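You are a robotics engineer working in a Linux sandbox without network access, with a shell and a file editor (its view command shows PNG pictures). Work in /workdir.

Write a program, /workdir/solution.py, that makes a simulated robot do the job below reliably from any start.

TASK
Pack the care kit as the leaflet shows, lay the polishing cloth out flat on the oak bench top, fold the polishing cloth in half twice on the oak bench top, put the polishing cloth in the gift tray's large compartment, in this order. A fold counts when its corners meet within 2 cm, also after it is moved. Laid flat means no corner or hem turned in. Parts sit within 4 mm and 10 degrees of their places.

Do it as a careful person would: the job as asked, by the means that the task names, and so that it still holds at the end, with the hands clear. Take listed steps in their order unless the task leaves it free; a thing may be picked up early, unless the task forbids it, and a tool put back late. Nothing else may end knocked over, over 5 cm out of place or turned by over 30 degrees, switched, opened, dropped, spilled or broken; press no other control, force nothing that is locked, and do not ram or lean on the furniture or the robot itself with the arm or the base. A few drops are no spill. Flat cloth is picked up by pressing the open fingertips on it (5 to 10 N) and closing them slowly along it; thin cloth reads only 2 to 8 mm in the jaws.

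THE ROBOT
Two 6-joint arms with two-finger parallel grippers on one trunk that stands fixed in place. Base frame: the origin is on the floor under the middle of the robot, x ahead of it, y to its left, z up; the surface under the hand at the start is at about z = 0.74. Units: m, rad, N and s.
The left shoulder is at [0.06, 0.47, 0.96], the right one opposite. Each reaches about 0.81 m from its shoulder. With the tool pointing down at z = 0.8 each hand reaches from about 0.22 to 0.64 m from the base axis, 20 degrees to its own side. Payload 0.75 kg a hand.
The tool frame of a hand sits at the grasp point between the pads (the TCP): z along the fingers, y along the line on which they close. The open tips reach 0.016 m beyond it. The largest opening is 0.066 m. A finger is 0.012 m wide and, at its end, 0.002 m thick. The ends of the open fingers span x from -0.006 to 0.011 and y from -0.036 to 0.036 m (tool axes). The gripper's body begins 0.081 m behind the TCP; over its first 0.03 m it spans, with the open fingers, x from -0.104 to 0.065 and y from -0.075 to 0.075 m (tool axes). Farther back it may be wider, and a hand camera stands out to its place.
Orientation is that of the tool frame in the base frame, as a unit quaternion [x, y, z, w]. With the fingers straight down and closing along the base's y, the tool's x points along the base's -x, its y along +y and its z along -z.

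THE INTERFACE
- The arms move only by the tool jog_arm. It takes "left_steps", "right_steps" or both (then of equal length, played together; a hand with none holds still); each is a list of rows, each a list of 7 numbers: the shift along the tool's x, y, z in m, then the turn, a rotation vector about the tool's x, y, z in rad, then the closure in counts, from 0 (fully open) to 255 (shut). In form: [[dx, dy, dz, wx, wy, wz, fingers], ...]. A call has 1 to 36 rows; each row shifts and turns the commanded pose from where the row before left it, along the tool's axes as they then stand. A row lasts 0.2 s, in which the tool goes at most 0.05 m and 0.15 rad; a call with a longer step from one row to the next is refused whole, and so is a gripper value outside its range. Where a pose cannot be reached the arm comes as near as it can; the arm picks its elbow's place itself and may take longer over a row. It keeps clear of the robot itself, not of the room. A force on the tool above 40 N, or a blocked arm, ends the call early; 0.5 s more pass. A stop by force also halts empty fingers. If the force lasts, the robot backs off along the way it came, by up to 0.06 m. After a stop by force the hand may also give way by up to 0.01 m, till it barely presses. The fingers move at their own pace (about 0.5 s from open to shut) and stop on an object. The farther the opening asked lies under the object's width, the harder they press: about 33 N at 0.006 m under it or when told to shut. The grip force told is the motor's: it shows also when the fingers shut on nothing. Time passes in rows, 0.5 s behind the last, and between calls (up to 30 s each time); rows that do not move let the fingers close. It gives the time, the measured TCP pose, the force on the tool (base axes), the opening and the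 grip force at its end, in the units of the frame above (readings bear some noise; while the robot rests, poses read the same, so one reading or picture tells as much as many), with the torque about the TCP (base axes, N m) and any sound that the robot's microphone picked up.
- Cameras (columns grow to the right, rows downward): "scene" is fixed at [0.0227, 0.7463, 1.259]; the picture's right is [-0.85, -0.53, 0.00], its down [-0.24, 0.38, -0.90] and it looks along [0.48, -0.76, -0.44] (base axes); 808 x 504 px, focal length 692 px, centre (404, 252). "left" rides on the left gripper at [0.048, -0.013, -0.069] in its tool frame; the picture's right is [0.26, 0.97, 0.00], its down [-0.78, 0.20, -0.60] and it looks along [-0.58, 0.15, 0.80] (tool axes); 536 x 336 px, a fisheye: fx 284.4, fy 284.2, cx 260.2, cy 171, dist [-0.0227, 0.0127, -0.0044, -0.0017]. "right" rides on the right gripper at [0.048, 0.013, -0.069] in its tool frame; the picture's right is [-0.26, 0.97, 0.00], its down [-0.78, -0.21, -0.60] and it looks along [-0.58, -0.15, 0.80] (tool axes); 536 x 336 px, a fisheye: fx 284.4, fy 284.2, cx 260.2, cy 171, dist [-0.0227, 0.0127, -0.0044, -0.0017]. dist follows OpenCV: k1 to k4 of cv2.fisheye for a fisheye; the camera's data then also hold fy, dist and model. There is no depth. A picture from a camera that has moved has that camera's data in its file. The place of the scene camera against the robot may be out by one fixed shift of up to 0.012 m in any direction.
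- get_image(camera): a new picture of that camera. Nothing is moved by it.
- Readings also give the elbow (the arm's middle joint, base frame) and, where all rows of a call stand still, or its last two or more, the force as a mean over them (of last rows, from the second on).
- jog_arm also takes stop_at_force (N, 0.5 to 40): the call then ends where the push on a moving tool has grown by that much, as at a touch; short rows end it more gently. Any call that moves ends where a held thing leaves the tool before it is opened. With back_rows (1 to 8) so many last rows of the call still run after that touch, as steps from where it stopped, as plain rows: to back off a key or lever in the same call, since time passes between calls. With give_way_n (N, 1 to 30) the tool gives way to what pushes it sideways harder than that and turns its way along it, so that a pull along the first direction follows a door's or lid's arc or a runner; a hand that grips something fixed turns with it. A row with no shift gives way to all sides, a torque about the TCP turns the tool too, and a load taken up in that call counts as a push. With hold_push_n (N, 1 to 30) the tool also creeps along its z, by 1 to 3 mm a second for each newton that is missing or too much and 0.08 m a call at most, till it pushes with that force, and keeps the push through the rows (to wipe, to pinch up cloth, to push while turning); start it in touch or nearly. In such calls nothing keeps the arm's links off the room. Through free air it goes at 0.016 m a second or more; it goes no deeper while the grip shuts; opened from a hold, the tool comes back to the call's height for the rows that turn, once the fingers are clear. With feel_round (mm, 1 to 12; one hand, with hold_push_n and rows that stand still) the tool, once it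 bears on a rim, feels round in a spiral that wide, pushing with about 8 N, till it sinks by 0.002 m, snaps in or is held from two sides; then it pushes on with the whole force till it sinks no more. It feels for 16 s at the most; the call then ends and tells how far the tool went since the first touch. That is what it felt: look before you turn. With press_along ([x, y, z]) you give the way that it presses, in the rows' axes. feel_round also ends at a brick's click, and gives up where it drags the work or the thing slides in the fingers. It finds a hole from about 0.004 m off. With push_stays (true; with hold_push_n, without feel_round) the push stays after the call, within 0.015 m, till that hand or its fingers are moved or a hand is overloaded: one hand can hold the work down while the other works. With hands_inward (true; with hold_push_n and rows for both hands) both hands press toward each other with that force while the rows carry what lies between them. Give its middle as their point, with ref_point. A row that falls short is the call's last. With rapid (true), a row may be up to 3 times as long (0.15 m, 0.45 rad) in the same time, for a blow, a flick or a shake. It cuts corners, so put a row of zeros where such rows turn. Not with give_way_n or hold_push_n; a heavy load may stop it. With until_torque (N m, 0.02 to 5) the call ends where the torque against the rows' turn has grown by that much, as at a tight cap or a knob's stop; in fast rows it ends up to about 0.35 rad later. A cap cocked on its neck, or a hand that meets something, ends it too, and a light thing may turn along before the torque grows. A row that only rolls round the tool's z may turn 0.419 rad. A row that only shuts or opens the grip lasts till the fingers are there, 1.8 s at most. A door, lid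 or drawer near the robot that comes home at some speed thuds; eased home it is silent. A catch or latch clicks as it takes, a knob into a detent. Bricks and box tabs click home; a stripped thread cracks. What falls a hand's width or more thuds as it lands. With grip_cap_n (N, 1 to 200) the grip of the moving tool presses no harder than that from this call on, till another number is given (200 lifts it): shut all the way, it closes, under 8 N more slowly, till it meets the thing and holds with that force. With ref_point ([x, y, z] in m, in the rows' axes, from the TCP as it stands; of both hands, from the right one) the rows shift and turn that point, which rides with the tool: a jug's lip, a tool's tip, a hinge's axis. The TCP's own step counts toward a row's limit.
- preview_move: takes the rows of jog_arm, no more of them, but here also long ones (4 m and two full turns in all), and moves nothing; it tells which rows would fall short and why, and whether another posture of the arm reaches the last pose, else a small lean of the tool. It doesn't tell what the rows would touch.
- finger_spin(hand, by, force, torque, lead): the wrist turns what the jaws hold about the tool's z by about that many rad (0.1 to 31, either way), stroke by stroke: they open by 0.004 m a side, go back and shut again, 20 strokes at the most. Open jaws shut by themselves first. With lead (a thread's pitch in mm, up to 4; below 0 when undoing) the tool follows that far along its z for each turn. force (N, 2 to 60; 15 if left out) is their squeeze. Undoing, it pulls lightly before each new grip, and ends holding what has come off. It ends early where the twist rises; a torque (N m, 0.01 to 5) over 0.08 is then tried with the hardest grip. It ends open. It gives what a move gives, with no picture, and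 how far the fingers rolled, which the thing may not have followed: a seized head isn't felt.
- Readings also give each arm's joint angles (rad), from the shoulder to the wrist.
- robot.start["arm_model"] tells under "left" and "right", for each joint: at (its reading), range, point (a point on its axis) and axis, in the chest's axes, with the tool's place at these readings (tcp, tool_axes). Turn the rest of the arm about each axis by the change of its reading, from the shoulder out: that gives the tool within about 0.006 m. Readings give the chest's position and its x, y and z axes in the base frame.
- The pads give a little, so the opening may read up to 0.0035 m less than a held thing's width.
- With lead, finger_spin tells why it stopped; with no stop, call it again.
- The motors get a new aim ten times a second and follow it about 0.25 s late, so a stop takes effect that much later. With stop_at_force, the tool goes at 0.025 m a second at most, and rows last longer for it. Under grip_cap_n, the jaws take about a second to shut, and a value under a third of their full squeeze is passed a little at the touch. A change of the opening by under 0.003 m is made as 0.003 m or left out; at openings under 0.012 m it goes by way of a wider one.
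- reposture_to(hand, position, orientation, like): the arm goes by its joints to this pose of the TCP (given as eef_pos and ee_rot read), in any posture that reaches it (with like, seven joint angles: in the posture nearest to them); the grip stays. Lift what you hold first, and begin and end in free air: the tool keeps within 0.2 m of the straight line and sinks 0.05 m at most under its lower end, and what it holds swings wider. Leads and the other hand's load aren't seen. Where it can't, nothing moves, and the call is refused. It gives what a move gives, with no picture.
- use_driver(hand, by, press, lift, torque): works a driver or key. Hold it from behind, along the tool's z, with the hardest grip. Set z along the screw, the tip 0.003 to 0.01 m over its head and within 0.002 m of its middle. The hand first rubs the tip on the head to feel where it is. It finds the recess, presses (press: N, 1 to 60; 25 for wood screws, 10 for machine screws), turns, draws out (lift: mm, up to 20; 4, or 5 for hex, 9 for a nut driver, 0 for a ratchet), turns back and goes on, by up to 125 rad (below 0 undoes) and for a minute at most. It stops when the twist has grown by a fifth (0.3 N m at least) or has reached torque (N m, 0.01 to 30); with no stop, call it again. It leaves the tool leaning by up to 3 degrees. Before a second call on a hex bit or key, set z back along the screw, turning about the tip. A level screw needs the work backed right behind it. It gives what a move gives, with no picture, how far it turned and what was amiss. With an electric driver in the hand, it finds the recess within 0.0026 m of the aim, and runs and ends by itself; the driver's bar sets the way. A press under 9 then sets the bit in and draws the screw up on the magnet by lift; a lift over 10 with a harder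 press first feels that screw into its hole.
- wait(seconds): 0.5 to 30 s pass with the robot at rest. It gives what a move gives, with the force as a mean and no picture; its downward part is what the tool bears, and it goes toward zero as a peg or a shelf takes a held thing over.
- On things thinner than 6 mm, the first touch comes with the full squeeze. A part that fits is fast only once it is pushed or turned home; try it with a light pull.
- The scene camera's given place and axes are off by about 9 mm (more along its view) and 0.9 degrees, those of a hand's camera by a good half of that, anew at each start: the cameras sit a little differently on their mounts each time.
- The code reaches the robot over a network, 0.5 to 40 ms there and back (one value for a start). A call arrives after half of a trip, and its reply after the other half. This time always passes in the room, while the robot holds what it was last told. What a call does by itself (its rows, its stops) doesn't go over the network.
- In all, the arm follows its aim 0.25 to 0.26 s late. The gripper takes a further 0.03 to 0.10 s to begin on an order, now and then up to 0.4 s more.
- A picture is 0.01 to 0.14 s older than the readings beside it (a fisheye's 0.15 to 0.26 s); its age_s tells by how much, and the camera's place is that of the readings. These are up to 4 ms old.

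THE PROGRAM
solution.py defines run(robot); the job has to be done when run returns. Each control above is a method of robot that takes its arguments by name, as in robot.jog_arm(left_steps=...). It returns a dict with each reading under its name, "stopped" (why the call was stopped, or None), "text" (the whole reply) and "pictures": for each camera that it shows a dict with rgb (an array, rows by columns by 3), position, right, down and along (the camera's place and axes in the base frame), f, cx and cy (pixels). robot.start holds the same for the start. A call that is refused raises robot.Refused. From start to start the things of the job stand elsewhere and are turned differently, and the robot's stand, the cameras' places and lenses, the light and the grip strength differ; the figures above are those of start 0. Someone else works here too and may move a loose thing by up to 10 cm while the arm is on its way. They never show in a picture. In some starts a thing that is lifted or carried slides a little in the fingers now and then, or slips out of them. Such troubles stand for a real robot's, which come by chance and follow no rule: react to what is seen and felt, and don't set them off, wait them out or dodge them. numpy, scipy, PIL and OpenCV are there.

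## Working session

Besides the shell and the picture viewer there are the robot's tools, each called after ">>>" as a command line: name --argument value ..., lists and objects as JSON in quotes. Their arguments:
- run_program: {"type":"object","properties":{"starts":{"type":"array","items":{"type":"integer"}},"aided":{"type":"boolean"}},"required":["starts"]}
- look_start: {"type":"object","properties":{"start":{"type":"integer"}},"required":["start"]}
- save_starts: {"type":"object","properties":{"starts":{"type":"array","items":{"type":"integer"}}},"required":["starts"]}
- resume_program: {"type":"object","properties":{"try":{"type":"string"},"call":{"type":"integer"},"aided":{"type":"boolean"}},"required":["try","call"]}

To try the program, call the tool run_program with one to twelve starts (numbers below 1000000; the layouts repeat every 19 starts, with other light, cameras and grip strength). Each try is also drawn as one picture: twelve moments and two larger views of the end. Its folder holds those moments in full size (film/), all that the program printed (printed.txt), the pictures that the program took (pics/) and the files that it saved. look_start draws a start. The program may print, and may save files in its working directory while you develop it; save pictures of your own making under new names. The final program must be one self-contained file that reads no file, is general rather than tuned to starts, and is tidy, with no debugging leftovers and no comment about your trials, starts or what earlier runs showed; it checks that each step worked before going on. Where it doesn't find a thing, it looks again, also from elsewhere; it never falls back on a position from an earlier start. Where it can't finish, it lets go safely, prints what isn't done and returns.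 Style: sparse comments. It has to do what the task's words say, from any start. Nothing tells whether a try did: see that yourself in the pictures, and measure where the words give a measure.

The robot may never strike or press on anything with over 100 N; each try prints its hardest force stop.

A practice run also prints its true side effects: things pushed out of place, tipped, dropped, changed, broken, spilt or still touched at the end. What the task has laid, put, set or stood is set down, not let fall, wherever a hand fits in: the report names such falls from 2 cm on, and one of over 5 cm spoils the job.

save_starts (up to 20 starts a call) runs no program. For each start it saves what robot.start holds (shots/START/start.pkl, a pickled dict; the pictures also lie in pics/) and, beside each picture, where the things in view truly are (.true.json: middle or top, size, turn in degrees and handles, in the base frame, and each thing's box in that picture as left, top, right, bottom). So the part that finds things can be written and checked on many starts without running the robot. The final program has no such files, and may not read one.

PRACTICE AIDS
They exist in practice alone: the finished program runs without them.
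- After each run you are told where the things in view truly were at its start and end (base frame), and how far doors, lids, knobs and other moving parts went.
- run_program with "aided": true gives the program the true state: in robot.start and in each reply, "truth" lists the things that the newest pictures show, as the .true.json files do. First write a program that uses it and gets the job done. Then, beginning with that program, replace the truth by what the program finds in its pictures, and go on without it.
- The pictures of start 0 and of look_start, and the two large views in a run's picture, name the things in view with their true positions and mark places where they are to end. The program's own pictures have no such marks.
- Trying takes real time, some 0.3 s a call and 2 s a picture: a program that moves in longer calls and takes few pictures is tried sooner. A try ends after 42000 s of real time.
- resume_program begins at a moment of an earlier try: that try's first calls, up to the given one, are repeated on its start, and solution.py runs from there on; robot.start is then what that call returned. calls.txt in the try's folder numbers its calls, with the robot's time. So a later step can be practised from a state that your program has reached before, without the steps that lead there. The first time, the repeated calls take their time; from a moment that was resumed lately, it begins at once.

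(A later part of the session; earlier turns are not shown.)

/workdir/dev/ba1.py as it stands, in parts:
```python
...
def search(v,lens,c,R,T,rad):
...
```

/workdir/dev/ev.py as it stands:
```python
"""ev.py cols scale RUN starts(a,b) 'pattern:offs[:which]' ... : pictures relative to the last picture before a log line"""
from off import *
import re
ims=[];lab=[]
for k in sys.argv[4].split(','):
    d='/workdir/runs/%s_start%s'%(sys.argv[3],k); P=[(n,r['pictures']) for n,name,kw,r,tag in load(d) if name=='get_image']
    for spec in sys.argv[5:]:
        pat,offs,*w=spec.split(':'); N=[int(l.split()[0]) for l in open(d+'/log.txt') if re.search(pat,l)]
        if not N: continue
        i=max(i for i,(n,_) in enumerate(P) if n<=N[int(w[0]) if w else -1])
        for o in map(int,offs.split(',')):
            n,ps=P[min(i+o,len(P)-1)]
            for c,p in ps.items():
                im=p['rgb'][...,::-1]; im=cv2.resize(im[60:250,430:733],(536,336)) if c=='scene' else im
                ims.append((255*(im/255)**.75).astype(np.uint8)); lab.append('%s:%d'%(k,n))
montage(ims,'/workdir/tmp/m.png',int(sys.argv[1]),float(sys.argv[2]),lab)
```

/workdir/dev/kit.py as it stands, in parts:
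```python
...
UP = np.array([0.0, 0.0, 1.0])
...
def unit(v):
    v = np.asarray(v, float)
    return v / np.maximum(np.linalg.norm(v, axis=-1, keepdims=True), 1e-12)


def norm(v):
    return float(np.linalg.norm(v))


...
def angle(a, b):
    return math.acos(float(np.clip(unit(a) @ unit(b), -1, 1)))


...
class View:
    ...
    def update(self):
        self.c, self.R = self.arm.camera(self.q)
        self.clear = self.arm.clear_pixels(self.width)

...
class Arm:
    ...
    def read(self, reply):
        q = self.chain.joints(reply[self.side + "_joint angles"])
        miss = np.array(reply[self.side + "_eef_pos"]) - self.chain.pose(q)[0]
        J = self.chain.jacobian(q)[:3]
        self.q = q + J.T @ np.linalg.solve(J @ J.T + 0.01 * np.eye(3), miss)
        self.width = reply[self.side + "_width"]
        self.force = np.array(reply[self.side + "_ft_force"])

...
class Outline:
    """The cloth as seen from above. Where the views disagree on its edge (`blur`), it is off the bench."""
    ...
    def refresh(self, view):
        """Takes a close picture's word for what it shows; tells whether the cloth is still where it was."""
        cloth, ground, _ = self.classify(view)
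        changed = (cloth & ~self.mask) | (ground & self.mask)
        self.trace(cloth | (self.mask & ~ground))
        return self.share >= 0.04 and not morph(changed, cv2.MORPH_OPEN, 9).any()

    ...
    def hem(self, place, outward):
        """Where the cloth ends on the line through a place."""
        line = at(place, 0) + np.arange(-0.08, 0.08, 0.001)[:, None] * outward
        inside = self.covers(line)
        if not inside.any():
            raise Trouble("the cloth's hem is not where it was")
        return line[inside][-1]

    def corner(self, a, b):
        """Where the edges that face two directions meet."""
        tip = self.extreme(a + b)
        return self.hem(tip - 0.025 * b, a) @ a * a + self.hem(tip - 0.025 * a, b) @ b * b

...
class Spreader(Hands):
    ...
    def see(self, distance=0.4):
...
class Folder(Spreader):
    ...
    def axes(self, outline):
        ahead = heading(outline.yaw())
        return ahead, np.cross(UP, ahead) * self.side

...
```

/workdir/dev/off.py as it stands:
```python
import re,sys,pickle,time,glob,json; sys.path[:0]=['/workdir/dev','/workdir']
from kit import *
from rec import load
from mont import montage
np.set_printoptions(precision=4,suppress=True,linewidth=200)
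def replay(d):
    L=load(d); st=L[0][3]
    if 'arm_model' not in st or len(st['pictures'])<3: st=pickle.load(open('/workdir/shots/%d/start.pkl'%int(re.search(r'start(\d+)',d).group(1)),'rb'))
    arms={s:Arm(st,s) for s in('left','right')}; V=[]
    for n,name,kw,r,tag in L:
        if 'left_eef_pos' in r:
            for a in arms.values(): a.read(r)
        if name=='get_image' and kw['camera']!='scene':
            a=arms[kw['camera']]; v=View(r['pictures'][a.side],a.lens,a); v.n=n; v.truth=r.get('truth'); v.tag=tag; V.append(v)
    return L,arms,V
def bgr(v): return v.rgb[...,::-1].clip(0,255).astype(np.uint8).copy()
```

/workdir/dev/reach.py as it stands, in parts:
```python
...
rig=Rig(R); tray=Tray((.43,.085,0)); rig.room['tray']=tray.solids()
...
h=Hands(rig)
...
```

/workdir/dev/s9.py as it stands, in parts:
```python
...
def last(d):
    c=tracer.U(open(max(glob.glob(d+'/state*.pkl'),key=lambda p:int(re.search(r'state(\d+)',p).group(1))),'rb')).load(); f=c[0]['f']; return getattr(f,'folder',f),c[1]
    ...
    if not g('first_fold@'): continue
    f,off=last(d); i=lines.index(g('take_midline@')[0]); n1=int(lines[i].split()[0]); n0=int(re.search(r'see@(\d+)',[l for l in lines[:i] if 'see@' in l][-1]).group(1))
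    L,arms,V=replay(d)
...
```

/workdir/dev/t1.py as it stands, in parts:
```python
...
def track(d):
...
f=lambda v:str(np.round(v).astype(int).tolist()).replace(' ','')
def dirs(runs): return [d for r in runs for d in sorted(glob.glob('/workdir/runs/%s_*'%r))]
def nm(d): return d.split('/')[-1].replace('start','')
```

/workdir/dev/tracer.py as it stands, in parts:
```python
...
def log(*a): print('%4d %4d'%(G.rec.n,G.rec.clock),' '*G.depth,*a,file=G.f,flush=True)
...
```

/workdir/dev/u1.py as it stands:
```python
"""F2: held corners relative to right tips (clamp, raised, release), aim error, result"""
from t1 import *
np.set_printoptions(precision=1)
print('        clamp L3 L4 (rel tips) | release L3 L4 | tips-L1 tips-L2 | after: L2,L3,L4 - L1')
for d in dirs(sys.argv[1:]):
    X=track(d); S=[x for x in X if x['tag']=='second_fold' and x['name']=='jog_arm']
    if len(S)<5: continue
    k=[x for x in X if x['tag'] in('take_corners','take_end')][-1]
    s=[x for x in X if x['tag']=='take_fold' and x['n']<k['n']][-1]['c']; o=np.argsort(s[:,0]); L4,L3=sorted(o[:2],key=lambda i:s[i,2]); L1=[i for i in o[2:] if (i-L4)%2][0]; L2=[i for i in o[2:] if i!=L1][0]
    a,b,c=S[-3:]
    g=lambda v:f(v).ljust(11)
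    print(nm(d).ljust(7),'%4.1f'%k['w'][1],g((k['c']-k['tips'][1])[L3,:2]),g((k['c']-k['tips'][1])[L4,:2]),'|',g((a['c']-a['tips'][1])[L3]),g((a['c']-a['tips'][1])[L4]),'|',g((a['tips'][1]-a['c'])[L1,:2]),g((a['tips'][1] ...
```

View /workdir/tmp/m.png

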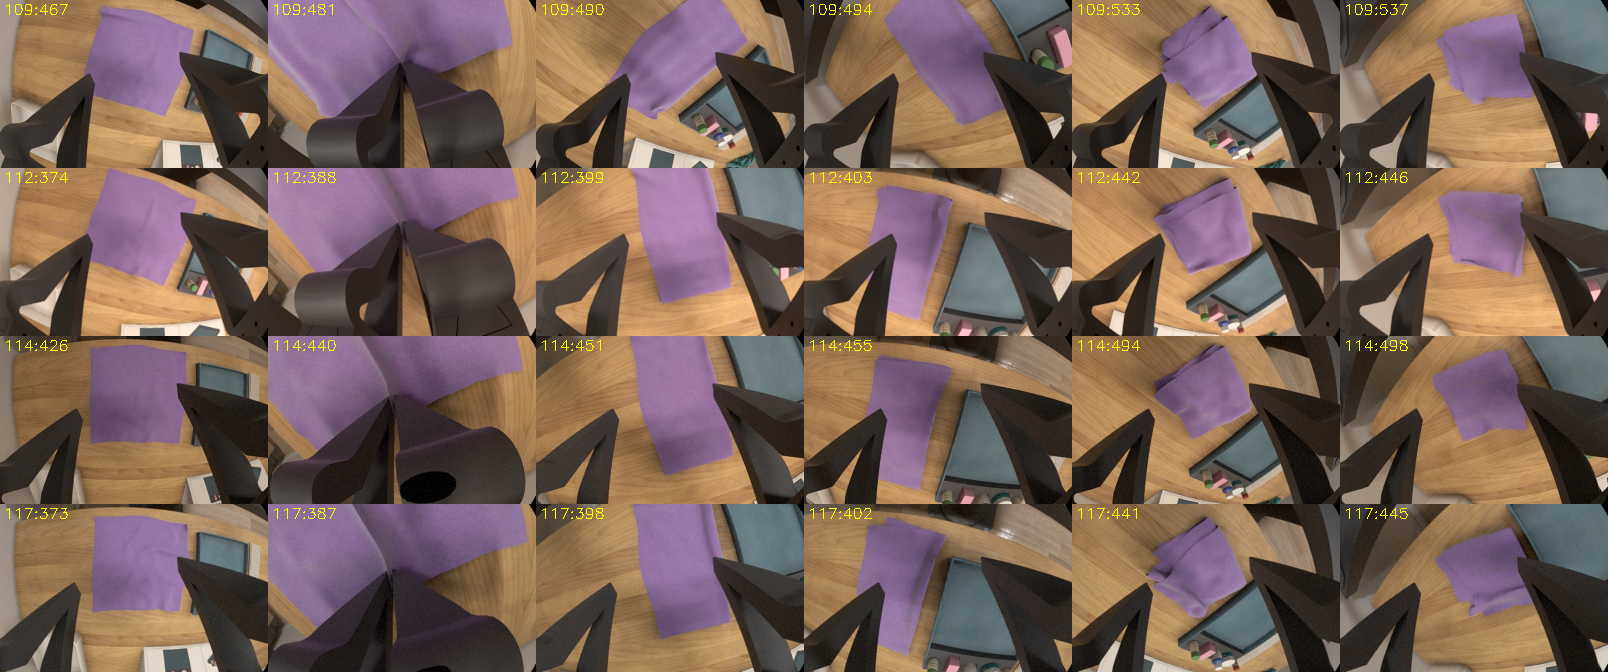

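```bash
cd /workdir/dev; cat > d5.py <<'EOF'
"""d5.py RUN_startK n0 n1: per-call track (only when changed)"""
import t1,sys,numpy as np
X=t1.track('/workdir/runs/'+sys.argv[1]); last=None
for x in X:
    if int(sys.argv[2])<=x['n']<=int(sys.argv[3]):
        ch=x['c'] is not None and (last is None or np.abs(x['c']-last).max()>1.5)
        if x['arms'] or ch: print(x['n'],x['tag'][:8],x['arms'],'P' if x['push'] else '',*[t1.f(t) for t,s in zip(x['tips'],'lr') if s in x['arms']],*['w%.0f'%w for w,s in zip(x['w'],'lr') if s in x['arms']],t1.f(x['c']) if ch else '',(x['stopped'] or '')[:40])
        if ch: last=x['c']
EOF
grep -E "tow@|turn@|smooth@|see@" ../runs/115_start117/log.txt | sed -n 6,16p | cut -c1-140; python3 d5.py 115_start117 346 402 | grep -v "see r  \[[0-9,-]*\] w66  $"; python3 u1.py 115 | cut -c1-220
```

```text
 320  540      see@313  share 0.86 c[361, -222] short 28  w29.7/66.0 [[502,-352,1],[480,-83,4],[224,-99,-32],[224,-362,-12]] 0.93
 325  551      tow@320   w29.7/11.9 [[609,-352,1],[592,-80,4],[322,-91,12],[329,-355,5]] 0.98
 331  559    see@325  share 0.93 c[460, -217] short 13  w29.7/66.0 [[609,-352,1],[592,-80,4],[322,-91,12],[329,-355,5]] 0.98
 336  569    tow@331   w29.7/12.1 [[557,-337,1],[553,-70,4],[279,-64,12],[277,-332,5]] 0.99
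 342  578    see@336  share 0.93 c[413, -197] short 17  w29.7/66.0 [[557,-337,1],[553,-70,4],[279,-64,12],[277,-332,5]] 0.99
 347  587    smooth@342 right  w29.7/12.1 [[557,-338,1],[564,-63,4],[289,-57,12],[278,-323,5]] 1.00
 353  596    see@347  share 0.94 c[419, -192] short 13  w29.7/66.0 [[557,-338,1],[564,-63,4],[289,-57,12],[278,-323,5]] 1.00
 358  605    turn@353   w29.7/66.0 [[557,-334,1],[555,-66,4],[287,-59,12],[276,-325,5]] 0.98
 364  613    see@358  share 0.93 c[415, -194] short 16  w29.7/66.0 [[557,-334,1],[555,-66,4],[287,-59,12],[276,-325,5]] 0.98
 369  622    turn@364   w29.7/66.0 [[557,-333,1],[550,-66,4],[284,-62,12],[275,-328,5]] 0.97
 375  630    see@369  share 0.92 c[412, -196] short 17  w29.7/66.0 [[557,-333,1],[550,-66,4],[284,-62,12],[275,-328,5]] 0.97
346 smooth r P [551,-66,4] w12 [[557,-338,1],[567,-61,4],[289,-57,12],[278,-323,5]] 
347 smooth r  [547,-68,60] w12 [[557,-338,1],[564,-63,4],[289,-57,12],[278,-323,5]] 
354 turn r  [419,-192,66] w66  
355 turn r  [418,-193,16] w66  
356 turn r  [416,-196,2] w66  
357 turn r P [409,-198,2] w66 [[558,-334,1],[558,-66,4],[288,-58,12],[277,-324,5]] 
358 turn r  [406,-200,66] w66 [[557,-334,1],[555,-66,4],[287,-59,12],[276,-325,5]] 
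365 turn r  [414,-193,67] w66  
366 turn r  [413,-194,16] w66  
367 turn r  [415,-193,3] w66  
368 turn r P [412,-196,2] w66 [[557,-333,1],[553,-66,4],[286,-61,12],[276,-327,5]] 
369 turn r  [408,-199,64] w66 [[557,-333,1],[550,-66,4],[284,-62,12],[275,-328,5]] 
376 take_mid r  [324,-420,276] w66  
377 take_mid l  [419,-75,62] w50  
378 take_mid r  [411,-311,62] w50  
381 take_mid lr  [424,-74,15] [414,-309,16] w40 w40  
382 take_mid lr  [426,-78,10] [413,-311,3] w40 w40  
383 take_mid r P [414,-310,1] w40  
384 take_mid l P [429,-84,10] w2 [[558,-329,1],[527,-57,4],[296,-55,11],[276,-327,5]] 
385 take_mid r P [414,-310,2] w5 [[535,-339,1],[531,-61,4],[295,-66,11],[295,-335,5]] stopped in row 10 (right hand): the held
386 take_mid lr  [430,-83,32] [413,-311,19] w2 w2 [[533,-339,1],[530,-62,4],[294,-67,11],[298,-337,5]] 
388 first_fo lr  [431,-84,99] [412,-311,87] w2 w2 [[481,-334,1],[481,-61,2],[340,-74,13],[342,-338,2]] 
389 first_fo lr  [297,-248,167] [524,-261,158] w2 w2 [[541,-245,30],[267,-232,48],[290,-257,21],[556,-271,40]] 
390 first_fo lr  [297,-72,18] [524,-81,13] w2 w2 [[531,-196,1],[256,-153,1],[277,-188,11],[547,-197,5]] 
392 first_fo lr  [298,-69,16] [522,-81,9] w26 w25  
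393 first_fo lr  [298,-67,81] [523,-82,77] w26 w25  
394 see l  [323,420,275] w26  
        clamp L3 L4 (rel tips) | release L3 L4 | tips-L1 tips-L2 | after: L2,L3,L4 - L1
115_106  2.6 [-8,-31]    [-6,-32]    | [21,-25,5]  [19,-27,-3] | [-19,36]    [-16,39]    | [-3,-3]     [3,7]       [2,6]       92
115_107  2.1 [-12,-38]   [-24,-38]   | [20,-29,1]  [9,-38,7]   | [-10,40]    [-5,37]     | [-5,4]      [12,8]      [1,1]       88
115_108  2.7 [-14,-34]   [-21,-32]   | [14,-31,3]  [17,-30,11] | [-17,36]    [-19,28]    | [3,8]       [8,7]       [11,7]      89
115_109  2.2 [-24,-32]   [-21,-28]   | [16,-27,12] [7,-30,10]  | [-11,40]    [8,50]      | [-18,-10]   [29,22]     [7,11]      91
115_110  2.6 [-19,-30]   [-22,-31]   | [12,-32,-2] [11,-33,10] | [-10,41]    [-11,35]    | [1,6]       [7,8]       [5,5]       90
115_111  2.5 [-14,-28]   [-19,-28]   | [10,-29,1]  [11,-30,10] | [-11,38]    [-12,30]    | [1,7]       [3,6]       [2,4]       92
115_112  3.8 [-22,-30]   [-6,-6]     | [12,-30,4]  [-6,-10,-5] | [1,34]      [-6,30]     | [7,4]       [24,3]      [18,25]     82
115_113  2.5 [-11,-31]   [-19,-26]   | [17,-30,0]  [12,-31,10] | [-13,43]    [-13,39]    | [0,5]       [5,9]       [2,8]       92
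115_114  2.6 [-11,-31]   [-23,-29]   | [10,-31,-1] [10,-32,10] | [-8,47]     [-10,41]    | [2,6]       [1,14]      [11,13]     90
115_115  2.4 [-16,-25]   [-19,-27]   | [21,-27,3]  [19,-32,12] | [-23,41]    [-24,32]    | [0,7]       [4,14]      [6,7]       82
115_116  2.7 [-12,-31]   [-20,-28]   | [15,-28,0]  [14,-28,12] | [-14,37]    [-19,30]    | [5,7]       [1,7]       [7,7]       91
115_117  2.4 [-17,-32]   [-25,-26]   | [10,-25,13] [15,-22,19] | [-8,22]     [-14,33]    | [8,-12]     [22,-1]     [23,-1]     83
```

```bash
cd /workdir/dev; for k in 109 112; do grep -E "draw_out@|pinch |tow@|turn@|smooth@|see@.*w30|spread@" ../runs/115_start$k/log.txt | head -22 | grep -v "see@.*share 0.9" | cut -c1-150 | sed 's/ w[0-9.]*\/[0-9.]*//' | head -14; echo; done; python3 ev.py 6 0.5 115 109,112,111 'draw_out@:2:0' 'pinch right:0:1' 'tow@:-1:0' 'lay@:1,2,3:0'
```

```text
 310  486     pinch right True 2.8 [-74, 26, -21]
 315  500    draw_out@292  [437, -510] -0 [[431,-207,1],[427,-86,2],[380,-311,1],[497,-303,1]] 0.37
 344  558     turn@339   [[397,-163,1],[523,-88,2],[304,-89,1],[287,-209,1]] 0.39
 358  582      pinch left True 2.5 [4, 13, -15]
 366  596      pinch right False 0.0 [-7, -9, 10]
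 377  608      pinch right True 2.8 [-2, -12, -1]
 388  639      see@381  share 0.86 c[343, -257] short 56  [[446,-422,1],[488,-150,1],[212,-114,3],[246,-365,14]] 0.92
 393  650      tow@388   [[587,-404,1],[585,-126,1],[309,-133,3],[373,-377,14]] 0.93
 399  658    see@393  share 0.88 c[460, -255] short 51  [[587,-404,1],[585,-126,1],[309,-133,3],[373,-377,14]] 0.93
 404  671    tow@399   [[537,-576,1],[543,-301,1],[268,-295,3],[304,-549,14]] 0.94
 410  687    see@404  share 0.88 c[413, -427] short 41  [[537,-576,1],[543,-301,1],[268,-295,3],[304,-549,14]] 0.94
 415  699    tow@410   [[600,-370,1],[608,-95,1],[330,-90,3],[370,-344,13]] 0.94
 421  708    see@415  share 0.89 c[474, -219] short 47  [[600,-370,1],[608,-95,1],[330,-90,3],[370,-344,13]] 0.94
 426  718    smooth@421 right  [[600,-370,1],[608,-94,1],[330,-90,3],[370,-343,13]] 0.95

 272  410     pinch right True 4.1 [-62, 30, -24]
 277  423    draw_out@252  [447, -516] -0 [[422,-211,1],[361,-116,2],[371,-316,1],[494,-305,1]] 0.36
 306  480     turn@301   [[390,-156,1],[456,-70,1],[282,-101,1],[293,-221,1]] 0.39
 320  504      pinch left True 2.5 [-10, 19, 8]
 328  519      pinch right True 1.6 [-8, -10, 14]
 344  556      tow@339   [[613,-374,1],[611,-100,3],[336,-99,1],[334,-362,5]] 0.98
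 357  577    smooth@352 right  [[616,-375,1],[611,-100,3],[336,-99,1],[336,-364,5]] 0.98
 370  600    tow@365   [[547,-342,1],[555,-72,3],[276,-57,1],[268,-324,5]] 0.99
 376  609   spread@246  share 0.93 c[412, -198] short 13  [[547,-342,1],[555,-72,3],[276,-57,1],[268,-324,5]] 0.99
 408  690     turn@403   [[604,-236,1],[328,-220,1],[335,-235,1],[607,-231,6]] 0.51
 458  787     turn@452   [[333,-61,1],[326,-88,19],[310,-71,7],[327,-67,4]] 0.29
 472  812      pinch left True 2.4 [-1, 14, 6]
 483  830      pinch right True 1.8 [-16, 107, -18]
 541  897   spread@446 RAISED Trouble('the cloth is nowhere to be seen')
```

View /workdir/tmp/m.png

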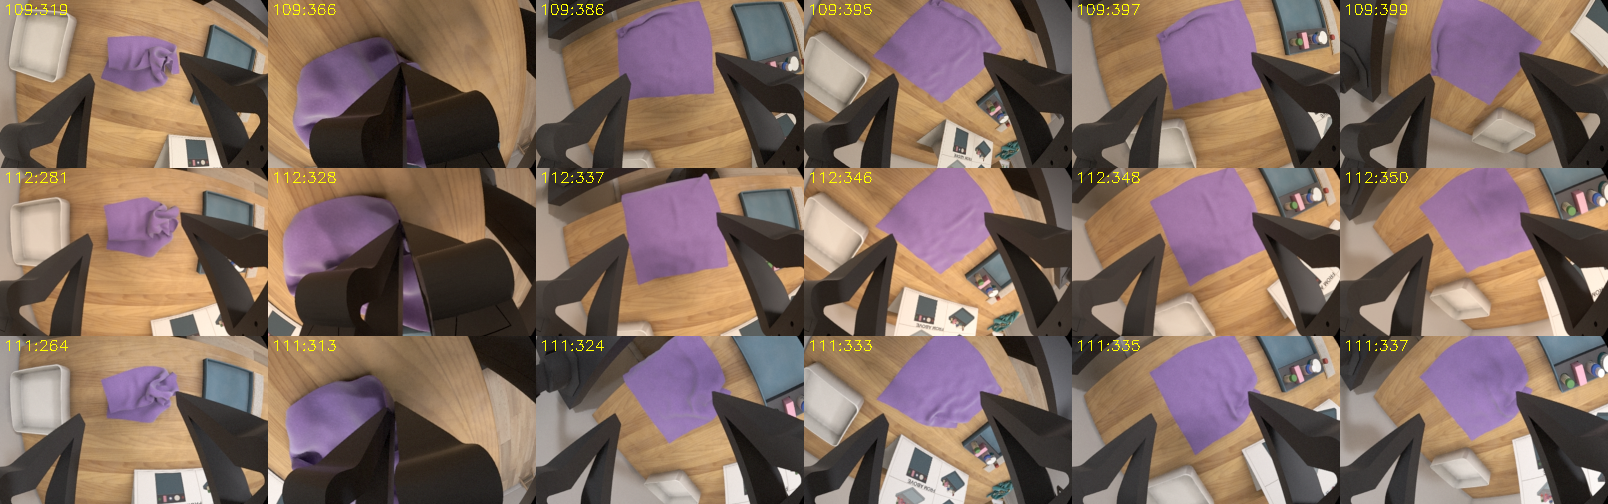

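```bash
cd /workdir/dev; cat > d6.py <<'EOF'
"""F1 stages: flat sides/heights, pinch offsets, hanging dz, final"""
import t1,sys,numpy as np
from numpy.linalg import norm
print('        sides 01 12 23 30 shear z0-3 | L: off z R: off z | after gather asymL asymR | hang dzNear dzFar gap | near far')
for d in t1.dirs(sys.argv[1:]):
    X=t1.track(d); I=[i for i,x in enumerate(X) if x['tag']=='take_midline' and x['push'] and x['arms']=='l']
    if not I: continue
    i=I[0]; c=X[i-1]['c']; T=X[i-1]['tips']; 
    if not(c[0,0]>c[3,0]+200 and c[1,1]>c[0,1]+200): continue
    F=[x for x in X[i:i+12] if x['tag']=='first_fold' and x['arms']=='lr']; e=X[i+17]['c']
    if len(F)<3: continue
    def off(c,t,a,b): u=(c[a]-c[b])/norm(c[a]-c[b]); return (t-(c[a]+c[b])/2)[:2]@u[:2]
    g=X[i+2]; h=F[1]['c']
    print('%-8s'%t1.nm(d),*['%3d'%norm(c[k]-c[(k+1)%4]) for k in range(4)],'%3d'%(norm(c[1]-c[3])-norm(c[0]-c[2])),'%-12s'%t1.f(c[:,2]),'|%3d %2d %3d %2d'%(off(c,T[0],1,2),X[i]['tips'][0][2],off(c,T[1],0,3),X[i+1]['tips'][1][2]),'|%3d %3d'%(off(g['c'],g['tips'][0],1,2),off(g['c'],g['tips'][1],0,3)),'| %-13s %-13s'%(t1.f(h[1]-h[2]),t1.f(h[0]-h[3])),'|',t1.f((e[1]-e[2])[:2]),t1.f((e[0]-e[3])[:2]),''.join('S' if x['stopped'] else '.' for x in X[i:i+2]))
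EOF
python3 d6.py 112 113 114 115
```

```text
        sides 01 12 23 30 shear z0-3 | L: off z R: off z | after gather asymL asymR | hang dzNear dzFar gap | near far
112_100  272 272 275 278  -6 [1,2,6,9]    | 10  9  -7  2 |  3 -14 | [-8,10,-8]    [3,16,-23]    | [-15,3] [-10,-28] S.
112_101  269 278 270 279  -9 [1,1,1,7]    |  1  6  -2  4 |  1  -1 | [6,1,-9]      [9,17,-4]     | [-6,2] [4,-3] ..
112_102  269 278 269 275 -12 [1,4,6,1]    |  8  6  -1  3 |  4   0 | [0,8,-2]      [2,0,-7]      | [-3,6] [3,-1] ..
112_103  270 278 271 278 -10 [1,1,1,7]    |  6  7  -2  1 |  3  -1 | [-4,18,-4]    [3,14,-5]     | [-10,4] [-7,-5] ..
112_104  268 274 274 275 -11 [1,1,2,9]    | -2  8  -7  3 | -4  -7 | [5,2,-7]      [3,21,-4]     | [-5,3] [0,0] ..
112_105  270 274 269 278  -9 [1,1,10,6]   |  7  8  -4  4 |  4  -2 | [-1,10,-9]    [6,20,-6]     | [-7,-3] [3,-6] ..
113_1    269 277 274 279  -9 [1,1,5,7]    |  1  8  -3  4 |  0  -2 | [0,9,-6]      [1,7,-5]      | [-7,4] [-3,-3] ..
113_11   272 271 270 277 -11 [1,4,1,6]    |  0  8  -2  2 | -1  -3 | [-1,4,-6]     [5,20,-6]     | [-7,2] [1,-4] ..
113_15   270 278 269 278  -7 [1,2,1,8]    |  0 10  -3  3 |  0  -3 | [-6,5,-5]     [1,15,-6]     | [-9,1] [-2,-3] ..
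113_16   270 275 267 277 -10 [1,1,3,10]   |  5  8  -6  4 |  0  -6 | [7,2,-8]      [7,27,-5]     | [-4,1] [5,1] ..
113_17   271 269 273 275 -11 [1,3,1,5]    |  2  8  -5  1 |  0  -5 | [2,18,2]      [3,7,-6]      | [-6,9] [-4,-6] ..
113_18   270 278 268 280 -12 [1,1,1,3]    |  1  9   1  3 |  2   0 | [6,0,-4]      [8,17,-5]     | [-4,3] [4,-1] ..
113_2    259 261 272 276 -22 [1,1,5,8]    | 12  9  -7  3 |  2  -2 | [5,1,11]      [2,22,-7]     | [8,32] [-3,-4] ..
113_5    266 273 273 281 -10 [1,2,3,5]    |  3  9  -7  4 |  0  -3 | [5,9,-5]      [6,8,-6]      | [2,1] [3,3] ..
113_6    269 277 265 264 -21 [13,1,2,1]   |  2  8  -2  4 | -1  -3 | [6,12,-3]     [15,11,-6]    | [2,4] [9,-6] ..
113_8    256 265 270 277 -27 [1,1,3,2]    |  7  6  -3  1 |  4  -4 | [13,3,5]      [3,0,-6]      | [3,8] [0,-1] ..
114_0    268 276 268 278  -9 [1,4,10,8]   |  6  8  -1  3 |  4  -3 | [-4,18,-5]    [4,19,-4]     | [-7,3] [1,-4] ..
114_10   270 278 270 279  -5 [1,2,9,5]    |  0  9  -9  3 | -2  -9 | [-6,16,-9]    [0,23,-4]     | [-11,0] [-3,-2] ..
114_12   268 276 269 276  -9 [3,5,8,8]    |  1  9  -1  4 |  0  -1 | [-6,21,-3]    [-2,27,-3]    | [-12,6] [-5,-5] ..
114_15   269 280 269 277  -7 [1,1,2,1]    |  2 10  -3  3 |  0  -1 | [0,1,-4]      [0,15,-5]     | [-9,4] [-2,-3] ..
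114_16   268 273 269 281 -11 [1,3,2,3]    |  3  8  -5  4 |  0  -7 | [-2,9,-8]     [5,11,-6]     | [-6,-1] [2,-4] ..
114_2    274 278 266 274  -5 [1,1,1,1]    |  1  9  -5  3 | -1  -3 | [-6,19,-8]    [2,16,-2]     | [-12,3] [-2,2] ..
114_3    270 277 270 277 -13 [1,1,4,7]    |  3 10  -5  2 |  0  -4 | [0,2,-5]      [5,23,-5]     | [-6,4] [3,-1] ..
114_4    270 275 268 274  -9 [1,1,12,4]   |  6  9  -1  3 | -1  -2 | [-2,9,-8]     [6,13,-5]     | [-12,3] [-1,-6] ..
114_5    272 277 269 276  -4 [1,1,9,3]    | -2  9  -6  3 | -3  -4 | [-2,7,-5]     [1,16,-4]     | [-10,3] [-2,-3] ..
114_7    270 279 275 276 -18 [1,3,3,5]    |  3 10  -5  4 |  0  -3 | [1,7,-2]      [0,1,-6]      | [-5,3] [-2,-7] ..
115_106  271 277 270 270   2 [11,1,10,4]  |  2  7  -1  2 |  0  -4 | [-5,3,10]     [-1,22,-1]    | [-10,9] [-5,1] ..
115_107  266 276 270 280 -12 [1,2,3,7]    |  8  8   1  4 |  4   1 | [-1,6,-6]     [3,7,-6]      | [-4,-2] [3,-2] ..
115_108  269 277 269 278 -14 [1,3,3,1]    |  3  7  -4  3 |  0  -3 | [-2,11,-5]    [6,8,-7]      | [-7,2] [3,-4] ..
115_109  272 276 265 260 -21 [1,1,2,2]    |  6  8   0  0 |  1   6 | [8,6,-10]     [17,-5,8]     | [5,1] [15,15] ..
115_110  269 276 272 280  -5 [1,1,6,7]    |  5  9  -2  4 |  2   0 | [-3,7,-7]     [1,16,-5]     | [-9,1] [-2,-4] ..
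115_111  273 270 268 277 -12 [1,1,5,6]    |  8  9  -2  3 |  3   0 | [-4,11,-3]    [1,25,-4]     | [-8,2] [-2,-5] ..
115_112  270 279 267 279 -11 [1,3,1,5]    | 12  8   0  2 | 15   2 | [-3,3,17]     [-2,10,-7]    | [-7,14] [-3,-5] ..
115_113  270 278 273 277 -10 [1,2,1,4]    |  0  8   0  4 |  0  -1 | [-2,10,-4]    [3,20,-3]     | [-8,7] [-1,-2] ..
115_114  271 276 271 278  -7 [1,4,9,4]    |  8  8   2  3 |  0   1 | [-6,17,-8]    [0,26,-4]     | [-12,2] [-1,-1] ..
115_115  268 278 271 270 -14 [1,4,2,1]    | -3  8  -7  4 | -6  -8 | [-2,14,-5]    [2,8,-10]     | [-6,-2] [1,-6] ..
115_116  270 277 272 277  -9 [1,1,8,6]    |  0  8  -4  3 |  1  -4 | [-2,17,-5]    [-2,23,-5]    | [-8,4] [-3,-4] ..
115_117  267 265 267 281  -5 [1,4,12,5]   | 10 10  -2  1 | 17  -2 | [-23,25,27]   [-15,26,-10]  | [-21,34] [-17,1] .S
```

```bash
cd /workdir/dev; cat smoke.py; cat > d7.py <<'EOF'
"""midline pinch: perceived target vs truth vs reached (along c1-c2)"""
from off import *
import t1
from s9 import last
print('         L: see, refreshed | hover, h16, h3 | gathered ; R same')
for d in t1.dirs(sys.argv[1:]):
    X=t1.track(d); I=[i for i,x in enumerate(X) if x['tag']=='take_midline' and x['push'] and x['arms']=='l']
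    if not I: continue
    i=I[0]; c=X[i-4]['c']
    if not(c[0,0]>c[3,0]+200 and c[1,1]>c[0,1]+200): continue
    lines=open(d+'/log.txt').read().split('\n'); l=[l for l in lines if ' see@' in l and int(l.split()[0])<X[i]['n']][-1]
    n1,n0=int(l.split()[0]),int(re.search(r'see@(\d+)',l).group(1)); f,off=last(d); L,arms,V=replay(d)
    for x in f.rig.arms: arms[x.side].errors=x.errors
    V=[v for v in V if n0<v.n<X[i]['n']]; [v.update() for v in V]; o=Outline([v for v in V if v.n<=n1]); a,b=f.axes(o)
    P=lambda w:1000*(o.hem((o.corner(a,w)+o.corner(-a,w))/2,w)-.02*w)
    p0=[P(-b),P(b)]; [o.refresh(v) for v in V if v.n>n1]; p1=[P(-b),P(b)]; s='%-8s'%t1.nm(d)
    for k,(u,w) in enumerate(((1,2),(0,3))):
        e=lambda t:'%3d'%round((t-(c[u]+c[w])/2)[:2]@unit(c[u]-c[w])[:2])
        s+=' '.join([e(p0[k]),e(p1[k]),'|',e(X[i-4]['tips'][k]),e(X[i-3]['tips'][k]),e(X[i-2]['tips'][k]),e(X[i+1]['tips'][k]),'lean %.1f'%angle(X[i-2]['R'][k][:,2],-UP),' ;'])
    print(s,t1.f(X[i-4]['tips'][0]),t1.f((X[i+17]['c'][1]-X[i+17]['c'][2])[:2]),flush=True)
EOF
(python3 d7.py 112 114 > ../tmp/a.txt & python3 d7.py 113 115 > ../tmp/b.txt; wait); cat ../tmp/a.txt; tail -n +2 ../tmp/b.txt
```

```text
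"""smoke.py run : plays solution.py against the recorded replies of a run (by kind of call, in order)"""
import sys,os,shutil; sys.path[:0]=['/workdir/dev']
from rec import load
L=load('/workdir/runs/'+sys.argv[1]); d='/workdir/tmp/smoke_'+sys.argv[1].split('_')[1]; shutil.rmtree(d,ignore_errors=True); os.makedirs(d); os.chdir(d)
N=int(sys.argv[2]) if len(sys.argv)>2 else 10**6
class R:
    start=L[0][3]; i=0
    class Refused(Exception): pass
    def __getattr__(s,name):
        def call(**kw):
            for j in range(s.i+1,min(N,len(L))):
                if L[j][1]==name and L[j][2].get('camera')==kw.get('camera'): s.i=j; return L[j][3]
            raise SystemError('end of record')
        return call
g={}; exec(compile(open('/workdir/solution.py').read(),'solution.py','exec'),g); g['Arm'].astray=lambda s:False; g['run'](R())
if os.path.exists('log.txt'): os.system("grep -v see@ log.txt | tail -4 | cut -c1-170")
         L: see, refreshed | hover, h16, h3 | gathered ; R same
112_100   1   7 |   2   8  11  14 lean 0.4  ; -3  -5 |  -4  -7  -8  -3 lean 0.0  ; [421,-71,60] [-15,3]
112_101   0   0 |   2   2   2   3 lean 0.4  ; -1  -3 |  -4  -2  -3  -1 lean 0.0  ; [408,-71,61] [-6,2]
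112_102   4   7 |   6   9   8   9 lean 0.5  ;  0  -2 |  -1  -2  -3  -1 lean 0.0  ; [414,-69,60] [-3,6]
112_103   2   5 |   1   7   7   9 lean 0.5  ;  0  -1 |   1  -2  -3  -1 lean 0.0  ; [410,-70,59] [-10,4]
112_104  -7  -4 |  -6  -3  -2   2 lean 0.5  ; -7  -9 |  -9 -10  -9  -6 lean 0.0  ; [413,-71,60] [-5,3]
112_105   3   4 |   5   4   7  10 lean 0.5  ; -3  -4 |  -4  -5  -5  -3 lean 0.0  ; [420,-77,60] [-7,-3]
114_0     2   4 |   4   4   6   8 lean 0.5  ; -1  -3 |  -1  -5  -3  -1 lean 0.0  ; [419,-70,63] [-7,3]
114_10   -3  -1 |  -3  -2   0   5 lean 0.6  ; -8 -10 | -10 -13 -10  -8 lean 0.0  ; [416,-81,63] [-11,0]
114_12    2   1 |   3   1   1   5 lean 0.5  ;  0  -1 |  -2  -2  -1   0 lean 0.0  ; [422,-68,57] [-12,6]
114_15    1   1 |   4   4   2   2 lean 0.5  ; -2  -4 |  -3  -5  -4  -2 lean 0.0  ; [415,-72,60] [-9,4]
114_16    1   1 |   1   2   3   6 lean 0.4  ; -5  -6 |  -6  -6  -6  -4 lean 0.0  ; [415,-74,60] [-6,-1]
114_2    -1   1 |   0   1   2   7 lean 0.6  ; -6  -7 |  -9  -7  -7  -5 lean 0.0  ; [410,-82,61] [-12,3]
114_3    -1   0 |  -2   1   3   5 lean 0.6  ; -6  -7 |  -7  -7  -7  -6 lean 0.0  ; [407,-81,59] [-6,4]
114_4     1   6 |   2   7   7   9 lean 0.5  ; -3  -3 |  -8  -2  -2  -2 lean 0.0  ; [411,-69,61] [-12,3]
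114_5    -3  -5 |  -1  -2  -3  -2 lean 0.6  ; -7  -8 |  -9  -8  -7  -6 lean 0.0  ; [415,-84,60] [-10,3]
114_7     1   0 |   1   0   4   5 lean 0.6  ; -4  -7 |  -6  -7  -6  -5 lean 0.0  ; [418,-78,58] [-5,3]
113_1     0   0 |   1   2   2   4 lean 0.5  ;  0  -3 |   0  -4  -4  -2 lean 0.0  ; [413,-72,60] [-7,4]
113_11   -1  -1 |   3   2   0   2 lean 0.6  ; -4  -5 |  -6  -5  -4  -2 lean 0.0  ; [416,-78,63] [-7,2]
113_15    1  -2 |   4  -2   0   1 lean 0.5  ; -2  -3 |  -4  -4  -3  -2 lean 0.0  ; [415,-68,63] [-9,1]
113_16    2   4 |   3   4   6   8 lean 0.4  ; -4  -6 |  -8  -5  -6  -3 lean 0.0  ; [418,-71,59] [-4,1]
113_17    0   1 |   2   3   3   4 lean 0.5  ; -6  -7 | -11  -6  -7  -5 lean 0.0  ; [423,-79,60] [-6,9]
113_18    2   2 |   3   3   2   3 lean 0.5  ;  0   0 |  -1   2   2   2 lean 0.0  ; [413,-74,58] [-4,3]
113_2     4   9 |   6   8  13  16 lean 0.5  ; -8  -8 | -11  -8  -9  -6 lean 0.0  ; [417,-70,59] [8,32]
113_5    -3   0 |  -1   2   4   5 lean 0.5  ; -7  -8 | -10  -9  -8  -5 lean 0.0  ; [413,-73,62] [2,1]
113_6     0  -1 |   0  -2   2   4 lean 0.4  ; -4  -3 |  -4  -2  -3  -1 lean 0.0  ; [408,-76,61] [2,4]
113_7     0   5 |   0   6   8  10 lean 0.5  ; -3  -6 |  -4  -7  -7  -5 lean 0.0  ; [415,-73,59] [272,-17]
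113_8     8   8 |   7   9   7  11 lean 0.6  ; -4  -5 |  -6  -7  -5  -2 lean 0.0  ; [419,-73,59] [3,8]
115_106  -1   1 |   1   3   3   4 lean 0.5  ; -1  -2 |  -3  -3  -2  -1 lean 0.0  ; [415,-70,60] [-10,9]
115_107   6   7 |   5  10   8  11 lean 0.6  ;  1   2 |   2   0   1   4 lean 0.0  ; [420,-73,61] [-4,-2]
115_108   2   2 |   1   1   3   7 lean 0.6  ; -2  -6 |  -3  -7  -6  -4 lean 0.0  ; [415,-76,57] [-7,2]
115_109   1   4 |   5   5   7   9 lean 0.4  ;  0  -2 |  -2  -2  -1   1 lean 0.0  ; [411,-76,60] [5,1]
115_110   4   4 |   7   6   6   6 lean 0.6  ;  2  -1 |   2  -2  -3   0 lean 0.0  ; [421,-73,60] [-9,1]
115_111   5   6 |   6   5   9  13 lean 0.6  ;  1  -2 |  -1  -3  -2  -2 lean 0.0  ; [417,-78,60] [-8,2]
115_112   6   8 |   7   7  12  13 lean 0.5  ;  0  -1 |  -3  -2  -1   0 lean 0.0  ; [422,-74,60] [-7,14]
115_113  -1  -1 |   0  -2   0   3 lean 0.5  ;  0   0 |  -3  -1   0   1 lean 0.0  ; [418,-69,60] [-8,7]
115_114   4   5 |   6   6   8   9 lean 0.5  ;  4   2 |   1   1   2   4 lean 0.0  ; [419,-70,60] [-12,2]
115_115  -6  -5 |  -3  -2  -4  -2 lean 0.5  ; -9 -10 | -12 -12  -9  -8 lean 0.0  ; [401,-77,60] [-6,-2]
115_116   1   1 |   0  -1   0   5 lean 0.6  ; -5  -5 |  -5  -5  -6  -4 lean 0.0  ; [416,-79,60] [-8,4]
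115_117   1   6 |   2   8   9  13 lean 0.6  ; -3  -3 |  -5  -3  -3  -2 lean 0.0  ; [419,-75,62] [-21,34]
```

```bash
cd /workdir/dev; python3 d5.py 115_start112 470 492 | grep -v "  $" | cut -c1-170; echo; python3 d5.py 115_start109 376 383 | cut -c1-170; echo; python3 d5.py 115_start110 323 330 | cut -c1-170; sed -n '/def confirm/,/^    def /p;/def screens/,/^    def /p;/def locate/,/^    def /p' ../src/i_packer.py; sed -n '/def support/,/^    def /p' ../src/h_parts.py
```

```text
470 take_hem l P [334,-106,8] w5 [[341,-73,8],[332,-92,15],[323,-91,1],[335,-75,4]] 
471 take_hem l  [335,-101,19] w2 [[341,-66,3],[334,-87,25],[332,-86,2],[336,-70,7]] 
473 take_hem l  [336,-78,53] w2 [[341,-66,3],[335,-59,47],[332,-66,34],[336,-70,7]] 
476 take_hem l  [336,-57,54] w2 [[341,-66,3],[334,-39,48],[332,-46,35],[336,-70,6]] 
481 take_hem r P [347,-180,5] w2 [[339,-65,3],[334,-38,48],[332,-45,35],[333,-70,8]] 
482 take_hem r  [348,-181,24] w2 [[339,-66,3],[334,-38,48],[332,-46,35],[332,-74,6]] 
484 lay lr  [539,-98,301] [541,-329,295] w2 w2 [[476,-306,178],[535,-79,295],[547,-86,283],[478,-317,233]] 
485 lay lr  [245,-117,10] [242,-346,12] w2 w2 [[273,-316,1],[246,-104,17],[245,-101,1],[199,-298,-40]] 
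486 lay lr  [241,-119,10] [240,-347,10] w30 w30 [[272,-316,1],[251,-104,13],[267,-94,1],[213,-290,-58]] 
487 lay lr  [241,-117,74] [242,-347,83] w30 w30 [[291,-320,-739],[101,-281,-731],[118,-331,-739],[241,-159,-711]] 
488 see l  [325,420,274] w30 [[292,-320,-739],[89,-294,-731],[113,-338,-739],[223,-156,-721]] 

376 take_hem r  [380,-223,21] w3 [[395,-174,1],[521,-87,2],[335,-78,12],[378,-236,20]] 
378 lay lr  [534,-102,297] [540,-317,298] w2 w3 [[515,-327,63],[549,-97,79],[529,-83,293],[534,-328,294]] 
379 lay lr  [246,-116,14] [246,-346,12] w2 w3 [[445,-422,1],[489,-150,1],[246,-103,19],[238,-355,9]] 
380 lay lr  [243,-112,9] [246,-347,9] w30 w30 [[446,-422,1],[488,-150,1],[216,-118,17],[248,-364,4]] 
381 lay lr  [247,-112,73] [244,-347,82] w30 w30 [[446,-422,1],[488,-150,1],[212,-114,3],[246,-365,14]] 
382 see l  [325,422,273] w30  
383 see r  [337,-355,272] w66  

323 take_hem l P [336,-103,8] w2 [[417,-194,1],[494,-73,10],[332,-92,1],[289,-205,1]] 
324 take_hem l  [339,-99,16] w2  
326 take_hem l  [339,-77,53] w2 [[417,-194,1],[500,-79,12],[326,-78,36],[289,-205,1]] 
327 take_hem r  [309,-191,61] w50  
329 take_hem r  [309,-185,17] w29  
330 take_hem r  [308,-184,3] w29  
    def screens(self, name):
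        return [solid for other in ("tray", *SHAPES) if other != name for solid in self.rig.room.get(other, [])]

    def sightings(self, name, views):
    def locate(self, name):
        """Finds a part anew in close pictures, if need be after a look over the whole bench."""
        for attempt, near in enumerate(self.likely_places(name)):
            ahead = bearing(near - self.arm.chain.shoulder) + 0.4 * math.sin(2 * attempt)
            views = inspect(self.rig, self.arm, near, 0.22, ((ahead + 1.2, 0.6), (ahead, 0.15), (ahead - 1.0, 0.65)))
            if norm((near - self.tray.pocket(name))[:2]) < 0.02 and self.confirm([name], views):
                return self.parts[name]
            self.note(name, Part.find(name, views, near, self.screens(name), self.parts.get(name)))
            found = self.parts[name]
            self.review(views)
            if found:
                return found
        raise Trouble(f"the {name} is nowhere to be seen")

    def seats(self, name):
    def confirm(self, names, views):
        """Checks in new views whether parts sit in their pockets."""
        views = self.tray.follow(views) or views
        for name in names:
            seat, screens = self.seats(name)[0], self.screens(name)
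            part = seat.fitted(views, (8, 5, 3), (0.002, 0.002, 0.004, 0.03, 0.03, 0.03), screens)
            self.done.discard(name)
            if norm((part.centre - seat.centre) * (1, 1, 0.8)) < 0.005 and part.support(views, screens)[0] > 0.3:
                self.note(name, part)
                self.done.add(name)
        return self.done.issuperset(names)

    def free_hand(self):
    def support(self, views, screens=()):
        """The share of the part's edges that the views bear out, and how many were in sight."""
        found = expected = 0
        for view in views:
            points, uv, n = self.match(view, 3, screens)
            found += (np.abs(((view.pixels(points) - uv) * n).sum(1)) < 1.5).sum()
            expected += view.sees(self.edges(view)[0], screens).sum()
        return found / max(expected, 1), expected

    @staticmethod
    def sightings(name, views, decoys):
```

```bash
cd /workdir/dev; python3 ev.py 4 0.75 115 109,112,115 'KIT:-1,0:0'
```

```text
(no output)
```

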